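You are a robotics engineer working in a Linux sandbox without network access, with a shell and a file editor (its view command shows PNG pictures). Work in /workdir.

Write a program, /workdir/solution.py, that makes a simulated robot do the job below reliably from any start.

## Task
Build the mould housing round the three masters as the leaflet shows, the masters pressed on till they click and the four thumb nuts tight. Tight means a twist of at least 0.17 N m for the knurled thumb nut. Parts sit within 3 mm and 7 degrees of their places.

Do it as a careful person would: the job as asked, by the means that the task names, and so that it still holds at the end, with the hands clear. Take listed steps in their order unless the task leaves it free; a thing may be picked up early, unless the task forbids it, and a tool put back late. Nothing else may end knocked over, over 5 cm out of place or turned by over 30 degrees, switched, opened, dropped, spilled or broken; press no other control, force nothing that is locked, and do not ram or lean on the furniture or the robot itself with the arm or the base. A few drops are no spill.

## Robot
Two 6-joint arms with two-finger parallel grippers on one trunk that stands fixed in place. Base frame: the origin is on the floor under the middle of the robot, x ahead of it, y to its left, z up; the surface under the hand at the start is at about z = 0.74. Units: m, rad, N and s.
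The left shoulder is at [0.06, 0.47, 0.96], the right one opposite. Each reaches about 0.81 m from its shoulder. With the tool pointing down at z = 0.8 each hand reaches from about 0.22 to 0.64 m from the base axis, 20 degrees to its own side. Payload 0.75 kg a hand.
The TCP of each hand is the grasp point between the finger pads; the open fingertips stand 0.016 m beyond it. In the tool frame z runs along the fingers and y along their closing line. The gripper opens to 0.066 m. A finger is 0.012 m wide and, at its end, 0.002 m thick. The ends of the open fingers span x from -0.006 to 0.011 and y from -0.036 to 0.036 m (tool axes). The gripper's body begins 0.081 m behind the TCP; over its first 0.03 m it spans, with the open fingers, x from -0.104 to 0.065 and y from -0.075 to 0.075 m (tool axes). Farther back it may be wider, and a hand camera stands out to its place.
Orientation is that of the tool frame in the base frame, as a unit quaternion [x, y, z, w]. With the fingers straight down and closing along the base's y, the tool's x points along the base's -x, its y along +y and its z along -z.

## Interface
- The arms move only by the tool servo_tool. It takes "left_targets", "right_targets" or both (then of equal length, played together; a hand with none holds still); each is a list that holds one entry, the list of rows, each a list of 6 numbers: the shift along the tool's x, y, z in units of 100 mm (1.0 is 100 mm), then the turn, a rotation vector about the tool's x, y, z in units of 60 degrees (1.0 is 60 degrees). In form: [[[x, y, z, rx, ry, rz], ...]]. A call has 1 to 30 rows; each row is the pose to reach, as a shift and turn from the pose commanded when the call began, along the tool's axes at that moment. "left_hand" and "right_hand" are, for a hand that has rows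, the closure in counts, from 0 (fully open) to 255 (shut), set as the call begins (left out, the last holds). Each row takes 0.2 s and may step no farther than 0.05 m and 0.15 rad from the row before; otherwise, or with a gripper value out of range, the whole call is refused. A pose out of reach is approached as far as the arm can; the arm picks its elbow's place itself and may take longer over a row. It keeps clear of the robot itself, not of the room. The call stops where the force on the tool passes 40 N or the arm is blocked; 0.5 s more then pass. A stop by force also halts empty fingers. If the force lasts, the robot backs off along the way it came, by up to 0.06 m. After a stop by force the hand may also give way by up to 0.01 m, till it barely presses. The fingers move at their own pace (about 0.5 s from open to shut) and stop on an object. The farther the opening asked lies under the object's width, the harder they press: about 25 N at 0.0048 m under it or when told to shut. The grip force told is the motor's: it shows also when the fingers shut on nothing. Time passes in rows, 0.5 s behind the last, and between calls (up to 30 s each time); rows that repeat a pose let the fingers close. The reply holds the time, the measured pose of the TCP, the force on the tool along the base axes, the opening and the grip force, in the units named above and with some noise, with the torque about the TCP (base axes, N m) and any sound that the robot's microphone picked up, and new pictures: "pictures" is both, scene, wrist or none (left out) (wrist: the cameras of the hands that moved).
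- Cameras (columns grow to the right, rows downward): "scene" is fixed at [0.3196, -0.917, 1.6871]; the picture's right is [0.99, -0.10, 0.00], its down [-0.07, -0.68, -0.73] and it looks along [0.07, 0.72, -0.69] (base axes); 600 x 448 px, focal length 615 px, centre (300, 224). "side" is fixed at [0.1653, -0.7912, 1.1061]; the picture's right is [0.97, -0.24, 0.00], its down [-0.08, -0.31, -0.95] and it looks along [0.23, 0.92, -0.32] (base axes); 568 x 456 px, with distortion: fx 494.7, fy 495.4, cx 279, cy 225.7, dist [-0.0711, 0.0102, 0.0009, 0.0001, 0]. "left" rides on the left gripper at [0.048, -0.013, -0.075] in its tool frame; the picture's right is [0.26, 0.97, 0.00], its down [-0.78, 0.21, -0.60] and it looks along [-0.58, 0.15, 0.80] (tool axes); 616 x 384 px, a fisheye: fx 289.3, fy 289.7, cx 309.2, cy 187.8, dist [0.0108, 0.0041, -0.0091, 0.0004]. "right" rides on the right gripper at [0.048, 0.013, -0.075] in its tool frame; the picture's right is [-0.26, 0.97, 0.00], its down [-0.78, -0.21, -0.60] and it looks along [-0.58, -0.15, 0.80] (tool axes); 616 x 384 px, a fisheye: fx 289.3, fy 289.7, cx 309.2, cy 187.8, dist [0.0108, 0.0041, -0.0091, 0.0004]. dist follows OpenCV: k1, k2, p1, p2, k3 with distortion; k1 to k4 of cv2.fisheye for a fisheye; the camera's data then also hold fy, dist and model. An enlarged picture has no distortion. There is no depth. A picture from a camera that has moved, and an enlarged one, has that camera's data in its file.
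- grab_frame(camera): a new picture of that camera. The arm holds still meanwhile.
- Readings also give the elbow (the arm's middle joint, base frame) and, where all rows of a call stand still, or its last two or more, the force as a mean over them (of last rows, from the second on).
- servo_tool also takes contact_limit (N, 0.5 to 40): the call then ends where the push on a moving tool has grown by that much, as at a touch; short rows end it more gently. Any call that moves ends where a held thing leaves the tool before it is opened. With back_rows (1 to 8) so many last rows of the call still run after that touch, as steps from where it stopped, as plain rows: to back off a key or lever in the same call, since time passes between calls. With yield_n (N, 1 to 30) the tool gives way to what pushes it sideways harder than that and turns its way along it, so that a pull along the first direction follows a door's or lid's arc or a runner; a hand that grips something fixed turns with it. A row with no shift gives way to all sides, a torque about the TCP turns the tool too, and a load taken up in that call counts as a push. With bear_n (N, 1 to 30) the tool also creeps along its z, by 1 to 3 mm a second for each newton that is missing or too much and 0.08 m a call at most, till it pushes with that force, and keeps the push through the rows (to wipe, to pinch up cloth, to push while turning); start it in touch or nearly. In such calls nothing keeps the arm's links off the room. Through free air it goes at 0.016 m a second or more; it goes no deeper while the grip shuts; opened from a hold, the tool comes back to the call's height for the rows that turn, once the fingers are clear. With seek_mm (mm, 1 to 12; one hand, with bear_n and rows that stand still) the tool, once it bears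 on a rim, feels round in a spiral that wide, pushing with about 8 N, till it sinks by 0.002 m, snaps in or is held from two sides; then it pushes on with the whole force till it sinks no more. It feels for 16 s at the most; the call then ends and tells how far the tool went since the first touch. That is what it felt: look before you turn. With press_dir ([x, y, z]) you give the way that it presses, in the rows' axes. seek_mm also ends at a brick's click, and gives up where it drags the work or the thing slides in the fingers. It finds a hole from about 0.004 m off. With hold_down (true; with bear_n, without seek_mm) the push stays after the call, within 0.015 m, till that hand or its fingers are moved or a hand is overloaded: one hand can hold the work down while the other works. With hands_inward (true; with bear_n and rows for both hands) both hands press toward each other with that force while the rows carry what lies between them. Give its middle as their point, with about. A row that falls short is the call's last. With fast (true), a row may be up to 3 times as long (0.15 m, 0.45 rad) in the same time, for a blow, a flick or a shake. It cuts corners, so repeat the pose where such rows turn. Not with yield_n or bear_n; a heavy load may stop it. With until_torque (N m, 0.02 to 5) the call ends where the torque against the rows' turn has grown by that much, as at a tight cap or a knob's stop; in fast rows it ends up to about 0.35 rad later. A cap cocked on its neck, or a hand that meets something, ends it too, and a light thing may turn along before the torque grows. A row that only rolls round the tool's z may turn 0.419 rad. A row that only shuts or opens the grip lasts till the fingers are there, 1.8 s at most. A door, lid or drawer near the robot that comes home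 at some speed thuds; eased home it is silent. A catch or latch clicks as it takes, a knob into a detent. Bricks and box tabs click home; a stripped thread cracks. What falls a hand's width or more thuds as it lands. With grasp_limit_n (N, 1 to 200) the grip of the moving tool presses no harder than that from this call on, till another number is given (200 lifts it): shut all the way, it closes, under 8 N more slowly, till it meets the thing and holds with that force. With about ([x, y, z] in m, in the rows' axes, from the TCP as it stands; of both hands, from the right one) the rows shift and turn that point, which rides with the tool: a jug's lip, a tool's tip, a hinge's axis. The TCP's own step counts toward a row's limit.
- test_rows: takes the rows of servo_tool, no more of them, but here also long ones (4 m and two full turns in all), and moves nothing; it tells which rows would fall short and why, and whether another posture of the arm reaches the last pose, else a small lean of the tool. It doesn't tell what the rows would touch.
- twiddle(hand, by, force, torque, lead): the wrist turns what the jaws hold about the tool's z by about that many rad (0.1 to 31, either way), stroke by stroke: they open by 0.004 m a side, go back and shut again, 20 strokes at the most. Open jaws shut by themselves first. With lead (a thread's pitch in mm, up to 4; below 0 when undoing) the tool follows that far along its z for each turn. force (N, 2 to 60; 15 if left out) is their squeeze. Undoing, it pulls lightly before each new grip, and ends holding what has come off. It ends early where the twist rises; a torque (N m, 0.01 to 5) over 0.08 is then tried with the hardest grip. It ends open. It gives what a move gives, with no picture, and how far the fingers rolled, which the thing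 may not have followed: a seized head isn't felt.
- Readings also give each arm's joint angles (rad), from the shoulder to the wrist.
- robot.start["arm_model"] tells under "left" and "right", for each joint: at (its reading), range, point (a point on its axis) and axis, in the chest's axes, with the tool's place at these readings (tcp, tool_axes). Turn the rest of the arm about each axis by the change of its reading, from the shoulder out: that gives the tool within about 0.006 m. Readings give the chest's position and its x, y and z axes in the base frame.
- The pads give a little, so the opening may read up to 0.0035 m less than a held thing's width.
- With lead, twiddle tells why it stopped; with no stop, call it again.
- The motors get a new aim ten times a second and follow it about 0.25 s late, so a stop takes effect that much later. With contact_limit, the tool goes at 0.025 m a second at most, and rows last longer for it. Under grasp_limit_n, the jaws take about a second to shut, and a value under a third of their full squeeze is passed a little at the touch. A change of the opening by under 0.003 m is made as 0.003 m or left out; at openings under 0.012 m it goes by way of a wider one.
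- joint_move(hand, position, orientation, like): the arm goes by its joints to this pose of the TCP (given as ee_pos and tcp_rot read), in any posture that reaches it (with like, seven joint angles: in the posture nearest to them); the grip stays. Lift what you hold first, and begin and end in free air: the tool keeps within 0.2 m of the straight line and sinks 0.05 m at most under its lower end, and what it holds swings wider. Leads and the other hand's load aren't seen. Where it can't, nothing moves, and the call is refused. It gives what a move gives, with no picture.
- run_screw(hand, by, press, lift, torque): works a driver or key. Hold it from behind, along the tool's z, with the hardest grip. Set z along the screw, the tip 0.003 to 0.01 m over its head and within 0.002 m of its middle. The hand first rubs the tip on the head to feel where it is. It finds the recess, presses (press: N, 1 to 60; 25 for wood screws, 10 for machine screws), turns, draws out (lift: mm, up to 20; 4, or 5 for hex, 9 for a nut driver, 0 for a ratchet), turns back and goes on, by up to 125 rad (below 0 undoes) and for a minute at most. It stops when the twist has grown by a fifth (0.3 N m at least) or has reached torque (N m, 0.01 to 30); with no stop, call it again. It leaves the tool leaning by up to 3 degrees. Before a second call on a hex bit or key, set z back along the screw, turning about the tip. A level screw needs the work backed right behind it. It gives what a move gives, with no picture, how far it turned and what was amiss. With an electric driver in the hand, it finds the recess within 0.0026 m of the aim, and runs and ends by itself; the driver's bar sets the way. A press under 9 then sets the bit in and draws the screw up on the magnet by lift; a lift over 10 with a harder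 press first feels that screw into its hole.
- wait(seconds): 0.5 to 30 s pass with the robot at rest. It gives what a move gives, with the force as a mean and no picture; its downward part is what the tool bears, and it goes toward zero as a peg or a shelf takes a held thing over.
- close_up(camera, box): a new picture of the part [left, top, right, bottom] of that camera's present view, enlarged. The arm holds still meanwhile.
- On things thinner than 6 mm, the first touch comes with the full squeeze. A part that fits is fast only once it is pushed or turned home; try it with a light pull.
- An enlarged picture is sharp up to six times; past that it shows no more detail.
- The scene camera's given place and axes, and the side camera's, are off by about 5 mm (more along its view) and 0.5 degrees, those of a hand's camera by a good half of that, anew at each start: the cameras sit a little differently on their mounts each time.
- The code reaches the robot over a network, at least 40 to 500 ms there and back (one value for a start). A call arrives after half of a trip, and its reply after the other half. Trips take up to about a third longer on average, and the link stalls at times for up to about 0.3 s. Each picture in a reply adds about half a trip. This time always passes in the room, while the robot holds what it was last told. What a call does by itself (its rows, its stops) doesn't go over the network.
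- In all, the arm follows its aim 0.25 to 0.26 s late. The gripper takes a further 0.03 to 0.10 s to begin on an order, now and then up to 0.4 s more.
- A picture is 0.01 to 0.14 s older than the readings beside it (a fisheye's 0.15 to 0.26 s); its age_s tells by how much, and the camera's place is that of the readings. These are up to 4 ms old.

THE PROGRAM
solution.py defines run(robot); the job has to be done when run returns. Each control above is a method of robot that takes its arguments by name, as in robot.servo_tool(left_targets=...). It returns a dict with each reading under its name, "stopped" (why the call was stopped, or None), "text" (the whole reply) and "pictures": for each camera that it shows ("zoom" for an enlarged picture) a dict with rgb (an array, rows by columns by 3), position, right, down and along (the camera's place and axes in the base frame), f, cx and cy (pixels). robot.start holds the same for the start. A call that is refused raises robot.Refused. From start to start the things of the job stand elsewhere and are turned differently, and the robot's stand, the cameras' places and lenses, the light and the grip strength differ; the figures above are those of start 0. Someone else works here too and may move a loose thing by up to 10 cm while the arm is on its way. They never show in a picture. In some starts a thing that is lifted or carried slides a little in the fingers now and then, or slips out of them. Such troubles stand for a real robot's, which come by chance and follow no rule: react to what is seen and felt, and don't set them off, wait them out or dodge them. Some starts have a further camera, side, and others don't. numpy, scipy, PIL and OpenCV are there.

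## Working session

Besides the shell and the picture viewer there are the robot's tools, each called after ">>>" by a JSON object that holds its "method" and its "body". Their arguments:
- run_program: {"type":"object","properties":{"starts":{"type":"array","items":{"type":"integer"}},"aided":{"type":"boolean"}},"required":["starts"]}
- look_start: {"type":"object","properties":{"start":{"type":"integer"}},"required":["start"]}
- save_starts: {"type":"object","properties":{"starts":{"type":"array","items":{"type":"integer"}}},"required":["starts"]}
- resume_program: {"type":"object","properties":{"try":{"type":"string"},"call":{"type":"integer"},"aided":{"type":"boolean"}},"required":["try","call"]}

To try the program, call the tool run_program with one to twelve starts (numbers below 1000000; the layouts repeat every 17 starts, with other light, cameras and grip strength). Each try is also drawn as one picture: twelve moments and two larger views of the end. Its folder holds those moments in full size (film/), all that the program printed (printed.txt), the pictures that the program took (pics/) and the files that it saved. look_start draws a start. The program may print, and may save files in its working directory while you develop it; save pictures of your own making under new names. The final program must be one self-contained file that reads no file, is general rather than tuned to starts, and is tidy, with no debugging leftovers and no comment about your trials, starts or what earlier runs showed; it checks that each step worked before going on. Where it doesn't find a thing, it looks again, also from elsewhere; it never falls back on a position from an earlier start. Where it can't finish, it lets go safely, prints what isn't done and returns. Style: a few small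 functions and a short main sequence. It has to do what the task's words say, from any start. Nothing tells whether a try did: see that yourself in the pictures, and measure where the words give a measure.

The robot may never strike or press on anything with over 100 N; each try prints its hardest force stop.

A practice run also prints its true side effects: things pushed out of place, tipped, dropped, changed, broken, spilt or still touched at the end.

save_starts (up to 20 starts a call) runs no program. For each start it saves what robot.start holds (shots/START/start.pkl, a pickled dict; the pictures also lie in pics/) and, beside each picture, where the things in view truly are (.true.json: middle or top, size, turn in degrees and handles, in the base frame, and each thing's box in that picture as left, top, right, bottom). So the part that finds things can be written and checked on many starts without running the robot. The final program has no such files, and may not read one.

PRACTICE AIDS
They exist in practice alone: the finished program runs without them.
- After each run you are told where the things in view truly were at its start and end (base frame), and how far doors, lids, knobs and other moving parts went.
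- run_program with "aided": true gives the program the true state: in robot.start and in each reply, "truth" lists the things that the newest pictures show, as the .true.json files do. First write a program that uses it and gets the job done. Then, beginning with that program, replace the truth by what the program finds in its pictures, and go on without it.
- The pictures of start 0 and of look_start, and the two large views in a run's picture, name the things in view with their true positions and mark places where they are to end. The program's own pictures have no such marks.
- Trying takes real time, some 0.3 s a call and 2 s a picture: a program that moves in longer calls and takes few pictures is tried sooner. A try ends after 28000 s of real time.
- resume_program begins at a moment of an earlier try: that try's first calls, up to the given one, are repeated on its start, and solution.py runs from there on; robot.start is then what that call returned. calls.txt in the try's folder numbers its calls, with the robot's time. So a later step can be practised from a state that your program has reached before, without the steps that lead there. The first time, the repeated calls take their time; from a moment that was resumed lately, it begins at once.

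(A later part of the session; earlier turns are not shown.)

```bash
cd /workdir; wc -l src/*.py exp/lib.py; ls runs | tail -15
```

```text
   115 src/a_math.py
   132 src/ba_shapes.py
   144 src/bb_kit.py
   212 src/c_vision.py
   177 src/d_arm.py
    95 src/e_calib.py
    89 src/f_scene.py
   158 src/g_bench.py
   201 src/h_plan.py
   151 src/i_find.py
   315 src/j_hands.py
   144 src/k_nuts.py
   170 src/m_main.py
    98 exp/lib.py
  2201 total
028_start30
028_start31
029_start22
030_start34
030_start35
030_start36
030_start37
030_start38
030_start40
030_start41
030_start42
030_start43
030_start44
030_start45
030_start50
```

```bash
cd /workdir; cat src/k_nuts.py src/m_main.py
```

```text
# ---------------------------------------------------------------- screwing the nuts down

PITCH, NUT_SEAT, FRAME_TOP, NUT_OPENING = 0.8 * MM, 57.5 * MM, 51 * MM, 38 * MM
TIGHT, WRIST_FRICTION, HOLD_DOWN, TURN = 0.17, 0.11, 20, 2 * np.pi


def longest_run(flags):
    edges = np.flatnonzero(np.diff(np.r_[0, flags, 0])).reshape(-1, 2)
    return slice(*max(edges, key=np.ptp, default=(0, 0)))


def stroke_arc(bench, arm, thing, step=2.5 * DEG):
    """The best clockwise sweep of grasps round a nut's axis: the first grasp, from the nut's middle, and the angle."""
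    relief, seated, options = bench.relief(thing), shift(*thing.T[:2, 3], bench.plate[2, 3] + NUT_SEAT), []
    for grasp, _, _ in grasps(0, [(0, 0, 0.5)], (0, 15, 25, 35, 42, 48, 54)):
        lean = round(np.arccos(min(-grasp[2, 2], 1)) / DEG)
        arc = rot_z(-np.arange(0, 2 * TURN, step)) @ grasp @ shift(0 if lean else 3 * MM)
        joints = arm.joints(seated @ arc)
        fine = (arm.slack(seated @ arc) > 0.04) & (arm.slack(shift(z=25 * MM) @ seated @ arc) > 0) & (joints[:, 2] > 0.5)
        fine[1:] &= abs(np.diff(joints, axis=0)).max(1) < 3.3 * step
        fine[fine] = relief.room(shift(z=-1.5 * MM) @ seated @ arc[fine], hand_points(19)) == 3
        run = longest_run(fine)
        spare = max(run.stop - run.start - 1 - int(168 * DEG / step), 0)
        span = (run.stop - run.start - 1 - spare) * step
        options.append((span * np.exp(-lean / 60), arc[run.start + spare // 2], span))
    _, first, span = best_of(options)
    if span < 15 * DEG:
        raise Trouble("the " + arm.name + " hand cannot turn the nut")
    return first, span


def hold_down(bench, arm, sweep):
    """Press the housing onto the board with the shut fingers on the frame, clear of the other hand's sweep."""
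    poses, costs = prodding(arm, bench.relief(), apply(bench.plate, (0, 72 * MM * arm.side, FRAME_TOP)), (15, 30, 45, 55))
    poses, costs = poses[np.isfinite(costs)], costs[np.isfinite(costs)]
    spare = np.min([hand_gap(T, 19, poses) for T in sweep], 0, initial=60 * MM) - 20 * MM
    if not (spare > 0).any():
        raise Trouble("the " + arm.name + " hand cannot hold the housing down")
    approach = Approach(arm, poses[np.argmin(costs + 30 * MM / np.maximum(spare, 1e-9))])
    travel(bench, arm, shift(z=25 * MM) @ approach.goal, 0)
    approach.swoop(0)
    approach.push(-HOLD_DOWN * UP, 5)
    debug_step(approach, "hold")
    if arm.load < HOLD_DOWN / 2 or approach.height < -7 * MM:
        raise Trouble("the " + arm.name + " hand misses the frame")
    return approach


class Strokes:
    """One hand at a nut on its stud: it grips, turns along an arc, lets go and goes back."""

    def __init__(self, bench, arm, slot):
        self.bench, self.arm, self.slot, self.thing = bench, arm, slot, slot.thing
        self.first, self.span = stroke_arc(bench, arm, slot.thing)
        self.at, self.count, self.idle = self.span / 2, 0, [WRIST_FRICTION] * 2
        self.pace = np.clip(5 / max(np.hypot(*self.first[:2, 2]), 0.1), 7.6, 23) * DEG

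    def pose(self, at):
        return pose(self.thing.T[:3, 3]) @ rot_z(-at) @ self.first

    def look(self):
        if not sight(self.bench, self.arm, self.thing, doubt((2.5, 2.5, 0.7), (0.3, 0.3, 0.01))):
            raise Trouble("the nut is not seen on its stud")

    def arrive(self):
        look_at_slot(self.bench, self.arm, self.slot)
        self.look()
        if not sits(self.bench, self.thing, self.slot):
            raise Trouble("the nut is beside its stud")
        approach = Approach(self.arm, self.pose(self.at))
        approach.swoop(10 * MM)
        approach.sink(0.5 * MM, 4 * MM)

    def move(self, end, opening=None):
        """Go to a place on the arc; if the grip is to change, the fingers first get time for that."""
        stops = np.linspace(self.at, end, int(abs(end - self.at) / self.pace) + 2)
        fast, self.at = abs(stops[1] - stops[0]) > 8 * DEG, end
        stops = np.r_[stops[:1].repeat(0 if opening is None else 2), stops[1:]]
        if not self.arm.follow(self.pose(stops), opening, free=bool(opening), fast=fast):
            raise Trouble("the " + self.arm.name + " arm was stopped at the nut")

    def regrip(self):
        self.move(0, NUT_OPENING)
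        if self.count % max(round(TURN / self.span), 2) == 0:
            self.look()
        approach, self.count = Approach(self.arm, self.pose(0)), self.count + 1
        debug_step(approach, "regrip")
        if approach.height < -3 * MM:
            approach.climb(-2.5 * MM)
        if approach.height > 2.5 * MM:
            approach.sink(1 * MM)
        approach.line_up(2 * MM, 2)

    def turn(self, angle):
        """Turn the nut on; gives the twist that then works against the turn, beyond the friction of the joints."""
        if not self.count or self.at > self.span - 4 * DEG or Approach(self.arm, self.pose(self.at)).stray > 4.5 * MM:
            self.regrip()
        angle = min(angle, self.span - self.at)
        self.move(self.at + angle, None if self.at else 0)
        if self.arm.width < 19 * MM:
            raise Trouble("the " + self.arm.name + " hand has lost the nut")
        self.slot.turned += angle
        self.thing.T = shift(z=-angle * PITCH / TURN * (self.slot.turned < 6 * TURN)) @ self.thing.T
        moment = self.arm.reply[self.arm.name + "_moment"][2]
        if self.slot.turned < 5 * TURN:
            self.idle.append(moment)
        debug_turn(self)
        return moment - np.median(self.idle)

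    def tighten(self):
        """Whole strokes while the nut is far from the frame, shorter ones then, and small ones once it bears."""
        while self.slot.turned + self.span < 5.3 * TURN:
            self.turn(self.span)
        twists, efforts, limit = [], 0, max(self.slot.turned, 5 * TURN) + 4 * TURN
        while self.slot.turned < limit and efforts < 60:
            bears = max(twists[-7:], default=0) > 0.09
            twists.append(self.turn((9 if bears else 43) * DEG))
            efforts += bears
            wanted = TIGHT + 0.07 * np.clip(1.5 - efforts / 20, 0, 1)
            if twists[-1] >= wanted and max(twists[:-1], default=0) >= wanted - 0.04:
                debug_wrench(self, twists)
                return
        raise Trouble("the nut does not get tight")

    def leave(self):
        self.arm.follow(self.arm.tool[None], NUT_OPENING, 2)
        Approach(self.arm, self.arm.tool).swoop(25 * MM)


def screw_down(bench, slot):
    """With the other hand holding the housing, run a nut down and tighten it."""
    arm = bench.arms[int(slot.T[1, 3] < 0)]
    strokes = Strokes(bench, arm, slot)
    park(bench, bench.other(arm))
    travel(bench, arm, shift(z=25 * MM) @ strokes.pose(strokes.at), NUT_OPENING)
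    holder = hold_down(bench, bench.other(arm), strokes.pose(np.linspace(0, strokes.span, 16)))
    strokes.arrive()
    strokes.tighten()
    strokes.leave()
    strokes.look()
    holder.ease()
    holder.swoop(25 * MM)


# ---------------------------------------------------------------- the job

def get_ready(bench):
    """Find the base plate, calibrate both arms on it and find all the parts."""
    left, right = bench.arms
    park(bench, right)
    bench.calibration = Calibration(bench.arms, find_plate(bench, left))
    bench.board = bench.plate = bench.calibration.plate
    for arm in bench.arms:
        park(bench, bench.other(arm))
        calibrate(bench, arm)
    take_stock(bench)


def loose(bench, kind):
    return [thing for thing in bench.things if thing.kind is kind and thing.slot is None]


def fit_between_posts(bench, slot):
    """Set a wall's slot midway between its two posts as they truly stand."""
    posts = apply(inv(bench.plate), [thing.T[:3, 3] for thing in bench.things if thing.kind is POST])
    ends = apply(slot.T, np.outer((1, -1), (0, slot.kind.half[1], 0)))
    a, b = posts[np.linalg.norm(posts - ends[:, None], axis=2).argmin(1)]
    slot.T = shift(*(a + b)[:2] / 2, slot.T[2, 3]) @ rot_z(np.arctan2(*(a - b)[1::-1]) - np.pi / 2)


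def move_aside(bench, thing):
    """Lay a part down somewhere else, where it is in nobody's way and easy to take."""
    plan = Plan(bench, thing, next(slot for slot in bench.slots[::-1] if slot.kind is thing.kind), detour=True)
    cost, arm, *grasp = plan.first_grasp()
    debug_plan(thing, cost, arm, *grasp)
    if cost < np.inf:
        pick(bench, arm, thing, *grasp)
        put_down(bench, arm, plan.next_move(arm)[1])
    return cost < np.inf


def fetch_early(bench):
    """Bring forward the parts that the growing housing would shut off from the hands."""
    for thing in loose(bench, POST) + loose(bench, NUT):
        if thing.T[0, 3] < bench.plate[0, 3] - 0.06 or gap(thing.T, bench.plate)[0] > 0.2:
            continue
        last = max(k for k, slot in enumerate(bench.slots) if slot.kind is thing.kind)
        to_come = [Thing(slot.kind, bench.plate @ slot.T) for slot in bench.slots[:last] if slot.thing is None]
        now, later = (pick_costs(bench, bench.relief(thing, also=also), thing).min() for also in ([], to_come))
        if later > now + 3:
            move_aside(bench, thing)


def make_room(bench, thing):
    """Move aside the loose neighbour that is most in the way of grasping a part; tells whether there was one."""
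    near = [t for t in bench.things if t is not thing and t.slot is None and t.kind.topple and gap(t.T, thing.T)[0] < 0.15]
    near.sort(key=lambda t: -np.isfinite(pick_costs(bench, bench.relief(thing, t), thing)).sum())
    return any(move_aside(bench, t) for t in near[:2])


def carry(bench, thing, slot):
    """Take a part into its slot, gripping it anew on the way as often as it takes; gives the last approach."""
    for _ in range(7):
        if not any(arm.held for arm in bench.arms):
            plan = Plan(bench, thing, slot)
            cost, arm, *grasp = plan.first_grasp()
            debug_plan(thing, cost, arm, *grasp)
            if cost == np.inf and make_room(bench, thing):
                continue
            if cost == np.inf:
                break
            pick(bench, arm, thing, *grasp)
        move, goal = plan.next_move(arm)
        debug_move(arm, move, goal)
        if move == "seat":
            return insert(bench, arm, slot, goal)
        if move == "pass":
            arm = hand_over(bench, arm, *goal)
        else:
            put_down(bench, arm, goal)
    raise Trouble("no way is found to take the " + thing.kind.name + " to its place")


def seat(bench, slot):
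    """Put a part into its slot, let it go and see that it stays."""
    if not loose(bench, slot.kind):
        raise Trouble("no " + slot.kind.name + " is found")
    fetch_early(bench)
    things = loose(bench, slot.kind)
    thing = things[0] if len(things) == 1 else min(things, key=lambda thing: Plan(bench, thing, slot).first_grasp()[0])
    approach, slot.turned = carry(bench, thing, slot), 0
    if slot.kind in MASTERS:
        push_till_click(bench, approach, 24)
    let_go(bench, approach.arm)
    if slot.kind is NUT:
        look_at_slot(bench, approach.arm, slot)
    seats = bench.plate @ slot.T @ thing.kind.likes
    thing.T = seats[gap(seats, thing.T)[1].argmin()]
    if not sight(bench, approach.arm, thing, doubt((1.2, 1.2, 0.2), (0.3, 0.3, 2))) or not sits(bench, thing, slot):
        raise Trouble("the " + slot.kind.name + " is not seen in its place")
    return thing


def fill(bench, slot):
    """One line of the leaflet: the part in its place and, if it is to be, pressed on or screwed tight."""
    if slot.kind in WALLS:
        fit_between_posts(bench, slot)
    slot.thing = next((thing for thing in loose(bench, slot.kind) if sits(bench, thing, slot)), None) or seat(bench, slot)
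    slot.thing.slot = slot
    if slot.kind in MASTERS and not clicked(bench):
        press_home(bench, slot.thing)
        if not clicked(bench):
            raise Trouble("the " + slot.kind.name + " does not click")
    if slot.kind is NUT:
        screw_down(bench, slot)
    slot.done = True


def set_aside(bench, arm):
    """Lay what a hand still holds on the nearest free place that it can reach."""
    thing = arm.held
    Approach(arm, arm.tool).climb(25 * MM)
    relief, level = bench.relief(thing), settled(bench, thing.kind, arm.tool @ arm.hold)
    level = pose((0, 0, level[2, 3] - apply(level, thing.kind.shape.corners)[:, 2].min()), level[:3, :3])
    poses = (free_spots(bench, relief)[:, None] @ rot_z(np.arange(24) * 15 * DEG) @ level).reshape(-1, 4, 4)
    costs = strain(arm, relief, poses @ inv(arm.hold), arm.width) + 9 * (relief.room(shift(z=MM) @ poses, thing.kind.shape.skin(4 * MM)) < 3)
    put_down(bench, arm, poses[costs.argmin()])


def free_hands(bench):
    """Let go of everything safely and take both hands out of the way."""
    for arm in sorted(bench.arms, key=lambda arm: -arm.width):
        if arm.holding:
            with contextlib.suppress(Trouble):
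                set_aside(bench, arm)
        arm.held = None
        if gap(arm.tool, rest_pose(arm))[0] > 0.03:
            arm.grip(min(arm.width + 14 * MM, OPENING) if arm.width > MM else 0)
            arm.follow(arm.way(arm.tool, raised(arm, arm.tool, 0.06), 10 * MM), free=False)
    for arm in sorted(bench.arms, key=lambda arm: -arm.tool[2, 3]):
        park(bench, arm)


def persist(bench, step, *arguments, tries=5):
    """Do a step; after a mishap free the hands, look at everything anew and try again."""
    for arm in bench.arms:
        arm.unlucky.clear()
    for attempt in range(tries):
        try:
            if attempt:
                free_hands(bench)
            if attempt and not bench.blind:
                take_stock(bench)
            return step(bench, *arguments)
        except (Trouble, bench.robot.Refused) as trouble:
            print("Mishap:", trouble)
            for arm in bench.arms:
                arm.unlucky.append(arm.tool)
            debug_trouble(bench)
    raise Trouble("too many mishaps")


def run(robot):
    bench = Bench(robot)
    try:
        persist(bench, get_ready, tries=3)
        for slot in bench.slots:
            persist(bench, fill, slot)
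    except Trouble:
        print("Not done:", ", ".join(slot.kind.name for slot in bench.slots if not slot.done))
    with contextlib.suppress(Trouble):
        persist(bench, free_hands, tries=2)
```

```bash
cd /workdir; cat src/j_hands.py
```

```text
# ---------------------------------------------------------------- fine motions

class Approach:
    """Toward a goal along a line in short steps, steered by the readings so that given points keep to that line."""

    EASE = np.array([1.3, 2, 3, 10, 10, 12]) * 1e-3

    def __init__(self, arm, goal, points=(FINGERTIP,), axis=UP):
        self.arm, self.goal, self.points, self.axis = arm, goal, np.array(points), axis
        self.focus, self.at_ease = self.points.mean(0), None
        self.across = np.eye(3) - np.outer(axis, axis)

    @property
    def miss(self):
        return (apply(self.goal, self.focus) - apply(self.arm.tool, self.focus)) @ self.across

    @property
    def height(self):
        return (apply(self.arm.tool, self.focus) - apply(self.goal, self.focus)) @ self.axis

    @property
    def stray(self):
        return np.linalg.norm((apply(self.arm.tool, self.points) - apply(self.goal, self.points)) @ self.across, axis=1).max()

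    def command(self, changes):
        if not self.arm.drive(self.arm.joints(self.arm.target) + changes):
            raise Trouble("the " + self.arm.name + " arm was stopped")

    def step(self, rise, gain=0.6):
        """Move along the line; sideways it is mostly the wrist that steers, as it has the least friction."""
        along, rates = np.eye(3) - self.across, self.arm.rates(self.focus)
        miss = np.r_[self.miss, to_vector(self.goal @ inv(self.arm.tool))[3:]]
        care = (np.kron(np.diag([1, 0]), self.across / (0.3 * MM) ** 2 + along / (2 * MM) ** 2)
                + np.kron(np.diag([0, 1]), self.across / (0.45 * DEG) ** 2 + along / (0.15 * DEG) ** 2))
        steer = np.linalg.solve(rates.T @ care @ rates + np.diag(self.EASE ** -2), rates.T @ care @ miss)
        self.command(gain * steer + np.linalg.solve(rates, np.r_[rise * self.axis, 0, 0, 0]))

    def push(self, force, rows=1):
        """Have the joints' springs add a force to what the hand bears on."""
        if self.at_ease is None:
            self.at_ease = self.arm.joints(self.arm.target)
        self.command(np.outer(np.arange(1, rows + 1) / rows, force @ self.arm.rates(self.focus)[:3] / STIFFNESS))

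    def ease(self):
        """Take the push off again, slowly."""
        if self.at_ease is not None:
            self.command(np.outer(np.linspace(0.2, 1, 5), self.at_ease - self.arm.joints(self.arm.target)))
        self.at_ease = None

    def swoop(self, level, opening=None):
        """Go to a level without steering."""
        end = pose(level * self.axis) @ self.goal
        count = int(max(gap(self.arm.tool, end) / np.array([10 * MM, 0.1]))) + 2
        if not self.arm.follow(between(self.arm.tool, end, np.arange(1, count + 1) / count), opening):
            raise Trouble("the " + self.arm.name + " arm was stopped")

    def sink(self, level, step=3 * MM):
        """Go on to a level; tells whether nothing was in the way."""
        mark, idle, free = self.height, 0, max(self.arm.load, 1.5)
        while self.height > level + 0.7 * MM:
            drop = np.clip(self.height - level, 1.2 * MM, step)
            self.step(-drop, 0.6 if self.arm.load < free + 2 else 0.2)
            idle += drop
            if self.height < mark - 0.8 * MM:
                mark, idle, free = self.height, 0, min(max(self.arm.load, 1.5), free + 0.5)
            if self.arm.load > free + 8 or idle > 5 * MM and self.arm.load > free + 3.5 or idle > 16 * MM:
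                self.step(idle + 2 * MM, 0)
                return False
        return True

    def line_up(self, tolerance, tries=7):
        for _ in range(tries):
            if self.stray < tolerance:
                break
            self.step(0, 0.7)

    def climb(self, level):
        for _ in range(20):
            if self.height > level:
                break
            self.step((8 if self.arm.load > -2 else 4.5) * MM)


# ---------------------------------------------------------------- picking and placing

def match(views, shape, T, spread, covers, turns):
    """Fit a shape near a pose, searching a little wider, and in these turns, if it does not match well at once."""
    fit = fit_pose(views, shape, T, spread, covers, (24, 14, 7, 4))
    if fit.support >= FAIR_MATCH:
        return fit
    variances, axes = np.linalg.eigh(spread[:3, :3])
    slides = np.mgrid[0:1, -8:9, -8:9].reshape(3, -1).T * 0.5 * np.sqrt(variances) @ (T[:3, :3] @ axes).T
    starts = [slid(views, shape, T @ turned, slides, 4, covers)[1] for turned in turns]
    fits = [fit_pose(views, shape, start, spread, covers, (14, 7, 4)) for start in starts]
    return best_of([(fit.support + 0.05, fit)] + [(other.support, other) for other in fits])[1]


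def sight(bench, arm, thing, spread, turns=(np.eye(4),)):
    """Refine a thing's pose in a new picture; tells whether it matched."""
    view = arm.look(thing.corners, 25)
    fit = match([view], thing.kind.shape, thing.T, spread, screens(bench, thing.T, thing), turns)
    debug_fit(bench, arm, view, thing, fit)
    if fit.support > GOOD_MATCH:
        thing.T = fit.T
    return fit.support > GOOD_MATCH


def sight_lying(bench, arm, thing):
    """Refine the pose of a thing that lies on the ground."""
    tilt = 1.5 if gap(settled(bench, thing.kind, thing.T), thing.T)[1] < 2 * DEG else 5
    turns = inv(thing.T) @ about(thing.T[:3, 3], rot_z(np.array([0, -15, 15, -30, 30]) * DEG)) @ thing.T
    if not sight(bench, arm, thing, seen_from(thing.T, doubt((3, 3, tilt / 2), (tilt, tilt, 5))), turns):
        raise Trouble("the " + thing.kind.name + " is not where it was")


def track_plate(bench, views, spread=2 * MM, turns=(np.eye(4),)):
    """Measure anew where the plate stands, as it can slide: by the frame once that is on, and then by itself."""
    fits, leeway = [], np.inf
    for frame in [thing for thing in bench.things if thing.kind is FRAME and thing.slot] + [None]:
        shape, T = (FRAME.shape, frame.T) if frame else (PLATE, bench.plate)
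        covers = [(thing.kind.shape, thing.T) for thing in bench.things if thing is not frame]
        fits.append(match(views, shape, T, doubt((spread / MM,) * 2 + (0.02,), (0.005, 0.005, spread / 3 / MM)), covers, turns))
        debug_plate(bench, views[0], fits[-1], covers, shape)
        if fits[-1].support > FAIR_MATCH and gap(fits[-1].T, T)[0] < leeway:
            bench.move_plate(fits[-1].T @ inv(T) @ bench.plate)
            spread, turns, leeway = 1.2 * MM, (), 2.4 * MM
    if max(fit.support for fit in fits) < GOOD_MATCH and fits[0].count > 40:
        raise Trouble("the base plate is not where it was")


def look_at_slot(bench, arm, slot):
    size = np.maximum(slot.kind.half[:2].max(), 35 * MM) / MM
    track_plate(bench, [arm.look(apply(bench.plate, slot.T[:3, 3]) + block((-size, size), (-size, size), (-35, 0)))])


def inspect(bench, arm):
    """Measure how the part sits in the fingers."""
    thing = arm.held
    thing.T = arm.tool @ arm.hold
    turns = inv(arm.hold) @ about(PINCH, rot_y(np.array([0, -10, 10, -20, 20, -32, 32]) * DEG)) @ arm.hold
    if not arm.holding or not sight(bench, arm, thing, seen_from(arm.hold, doubt((1.5, 0.4, 1.5), (1, 4, 1))), turns):
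        raise Trouble("the " + thing.kind.name + " is not seen in the hand")
    arm.hold = inv(arm.tool) @ thing.T


def close_on(arm, thing, like, number):
    """Shut the fingers on a thing, which comes to lie square and midway between them."""
    kind = thing.kind
    arm.grip(0)
    arm.grip(0)
    if abs(arm.width + 1.5 * MM - kind.widths[number]) > 3.5 * MM:
        raise Trouble("the fingers missed the " + kind.name)
    hold = inv(arm.tool) @ thing.T @ kind.likes[like]
    pinch = hold @ kind.grasps[number] @ pose(PINCH)
    squared = about(pinch[:3, 3], swing(pinch[:3, 1], (0, 1, 0)))
    arm.held, arm.hold = thing, shift(y=-pinch[1, 3]) @ squared @ hold


def pick(bench, arm, thing, skew, like, number):
    kind = thing.kind
    expected = thing.T @ kind.likes[like]
    park(bench, bench.other(arm))
    top = thing.corners[:, 2].max() - apply(expected @ kind.grasps[number], FINGERTIP)[2]
    travel(bench, arm, raised(arm, skewed(thing, expected @ kind.grasps[number], skew), top + 18 * MM), kind.widths[number] + 2 * SPARE)
    sight_lying(bench, arm, thing)
    like = gap(thing.T @ kind.likes, expected)[1].argmin()
    approach = Approach(arm, skewed(thing, thing.T @ kind.likes[like] @ kind.grasps[number], skew))
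    approach.swoop(top + 4 * MM)
    approach.sink(6 * MM, 6 * MM)
    approach.sink(0 if top > 4 * MM else -3 * MM)
    if approach.height > 3 * MM:
        approach.swoop(top + 18 * MM)
        raise Trouble("the fingers cannot get round the " + kind.name)
    approach.line_up(1.2 * MM, 3)
    close_on(arm, thing, like, number)
    approach.climb(14 * MM if kind in WALLS else 4 * MM)
    approach.swoop(35 * MM)
    inspect(bench, arm)


def let_go(bench, arm, spare=SPARE):
    """Open the fingers and draw them up clear of the part."""
    thing, approach = arm.held, Approach(arm, arm.tool)
    thing.T, arm.held = arm.tool @ arm.hold, None
    arm.follow(arm.tool[None], arm.width + 1.5 * MM + 2 * spare, 2)
    top = thing.corners[:, 2].max() - apply(arm.tool, FINGERTIP)[2]
    approach.climb(min(top, 12 * MM))
    approach.swoop(top + 20 * MM)


def bring(bench, arm, T):
    """Carry the part to a pose and see how it sits in the fingers."""
    travel(bench, arm, T @ inv(arm.hold))
    inspect(bench, arm)


def unveiling(arm, T, point):
    """A pose of the held part, moved aside as far as it takes for the camera to see a point past it."""
    camera = inv(arm.hold) @ arm.eye
    for U in pose(np.outer(np.arange(0, 36, 5) * MM, unit((T @ camera)[:3, 1] * (1, 1, 0)))) @ T:
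        if arm.slack(U @ inv(arm.hold)) > 0.02 and not arm.held.kind.shape.hides(camera[:3, 3], apply(inv(U), [point]), 3 * MM)[0]:
            return U
    return T


def lowering(arm, T):
    """The approach that takes the held part down to a pose, steered by its lowest points."""
    corners = arm.held.kind.shape.corners
    heights = apply(T, corners)[:, 2]
    return Approach(arm, T @ inv(arm.hold), apply(arm.hold, corners[heights < heights.min() + 2 * MM]))


def put_down(bench, arm, T):
    bring(bench, arm, shift(z=20 * MM) @ T)
    thing, approach = arm.held, lowering(arm, T)
    approach.swoop(7 * MM)
    approach.sink(-4 * MM)
    if approach.height > 5 * MM:
        raise Trouble("the " + thing.kind.name + " does not get down to the board")
    let_go(bench, arm)
    thing.T = settled(bench, thing.kind, thing.T)
    sight_lying(bench, arm, thing)


def hand_over(bench, giver, T, like, number):
    """Pass a wall to the other hand in the air."""
    taker, thing = bench.other(giver), giver.held
    grasp = thing.kind.likes[like] @ thing.kind.grasps[number]
    bring(bench, giver, T)
    travel(bench, taker, thing.T @ grasp @ shift(z=-45 * MM), 24 * MM)
    sight(bench, taker, thing, doubt(1.5, 1))
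    goal = thing.T @ grasp
    approach = Approach(taker, goal, axis=-goal[:3, 2])
    approach.swoop(8 * MM)
    approach.line_up(2 * MM, 3)
    approach.swoop(0)
    approach.line_up(1 * MM, 4)
    close_on(taker, thing, like, number)
    giver.held = None
    giver.grip(giver.width + 21 * MM)
    Approach(giver, giver.tool, axis=-giver.tool[:3, 2]).swoop(50 * MM)
    park(bench, giver)
    inspect(bench, taker)
    return taker


def insert(bench, arm, slot, seat):
    """Lower the part into its slot, lifting it and aiming anew each time it catches."""
    for other in bench.arms:
        other.heard = ""
    for attempt in range(8):
        aside = rot_z(2.4 * attempt)[:3, 0] * 0.45 * MM * np.sqrt(max(attempt - 1, 0))
        above = shift(z=slot.entry + 20 * MM) @ bench.plate @ seat
        bring(bench, arm, unveiling(arm, above, apply(bench.plate, seat[:3, 3]) - 5 * MM * UP) if slot.kind is NUT else above)
        look_at_slot(bench, arm, slot)
        approach = lowering(arm, pose(aside) @ bench.plate @ seat)
        approach.swoop(slot.entry + 10 * MM)
        approach.sink(slot.entry + 2.5 * MM, 2 * MM)
        approach.line_up(0.5 * MM)
        debug_step(approach, "gate")
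        if approach.sink(slot.entry - 4 * MM, 1.5 * MM):
            approach.sink(min(6 * MM, slot.entry), 7 * MM)
            approach.sink(-5 * MM, 2.5 * MM)
        debug_step(approach, "end")
        at_limit = arm.joints(arm.tool)[1] > JOINT_HIGH[1] - 0.04
        if approach.height < (9 if at_limit and slot.entry > 20 * MM else 3.2 if slot.kind is NUT else 2.2) * MM:
            return approach
        approach.climb(slot.entry + 3 * MM)
    raise Trouble("the " + slot.kind.name + " does not go in")


def clicked(bench):
    return any(sound in arm.heard for arm in bench.arms for sound in ("snap", "click"))


def push_till_click(bench, approach, most):
    """Push down harder and harder, and sideways against the way that the master tips, till it clicks or slips."""
    lowest = approach.height - 3 * MM
    for _ in range(most // 4 + 3):
        if clicked(bench) or approach.height < lowest or np.linalg.norm(approach.miss) > 5 * MM:
            break
        approach.push(0.5 * approach.miss / MM - np.clip(most - approach.arm.load, 0, 4) * UP)
        debug_step(approach, "press")
    approach.ease()


def prodding(arm, relief, point, leans):
    """Poses of the shut hand with its tip on a point, and how badly each suits a push straight down."""
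    turns = rot_z(np.arange(24)[:, None] * 15 * DEG) @ rot_y(np.pi + np.r_[0, leans, np.negative(leans)] * DEG)
    poses = pose(point) @ turns.reshape(-1, 4, 4) @ pose(-FINGERTIP)
    askew = abs(np.cross(unit((point - arm.shoulder) * (1, 1, 0)), poses[:, :3, 2])[:, 2])
    return poses, strain(arm, relief, shift(z=5 * MM) @ poses, 0) + 8 * askew


def press_home(bench, thing):
    """Press a master on with the shut fingers on its top."""
    kind, relief, top = thing.kind, bench.relief(thing), thing.kind.half[2] * UP
    poses, costs = map(np.array, zip(*(prodding(arm, relief, apply(thing.T, top), (10, 20, 30, 40)) for arm in bench.arms)))
    costs += 8 * (1 + poses[..., 2, 2]) + [np.dot((3, 0.15), gap(arm.tool, poses[0])) for arm in bench.arms]
    side, number = np.unravel_index(costs.argmin(), costs.shape)
    arm, hold = bench.arms[side], pose(-apply(thing.T, top)) @ poses[side, number]
    park(bench, bench.other(arm))
    travel(bench, arm, shift(z=22 * MM) @ poses[side, number], 30 * MM)
    if not sight(bench, arm, thing, doubt((1.5, 1.5, 0.3), (1.5, 1.5, 0.01 if kind.round else 2))):
        raise Trouble("the " + kind.name + " is not seen on its peg")
    approach = Approach(arm, pose(apply(thing.T, top)) @ hold)
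    approach.swoop(13 * MM, 0)
    approach.sink(5.5 * MM)
    approach.line_up(0.5 * MM, 4)
    approach.sink(-3 * MM, 2 * MM)
    push_till_click(bench, approach, 32)
    approach.climb(approach.height + 3 * MM)
    approach.swoop(25 * MM)
```

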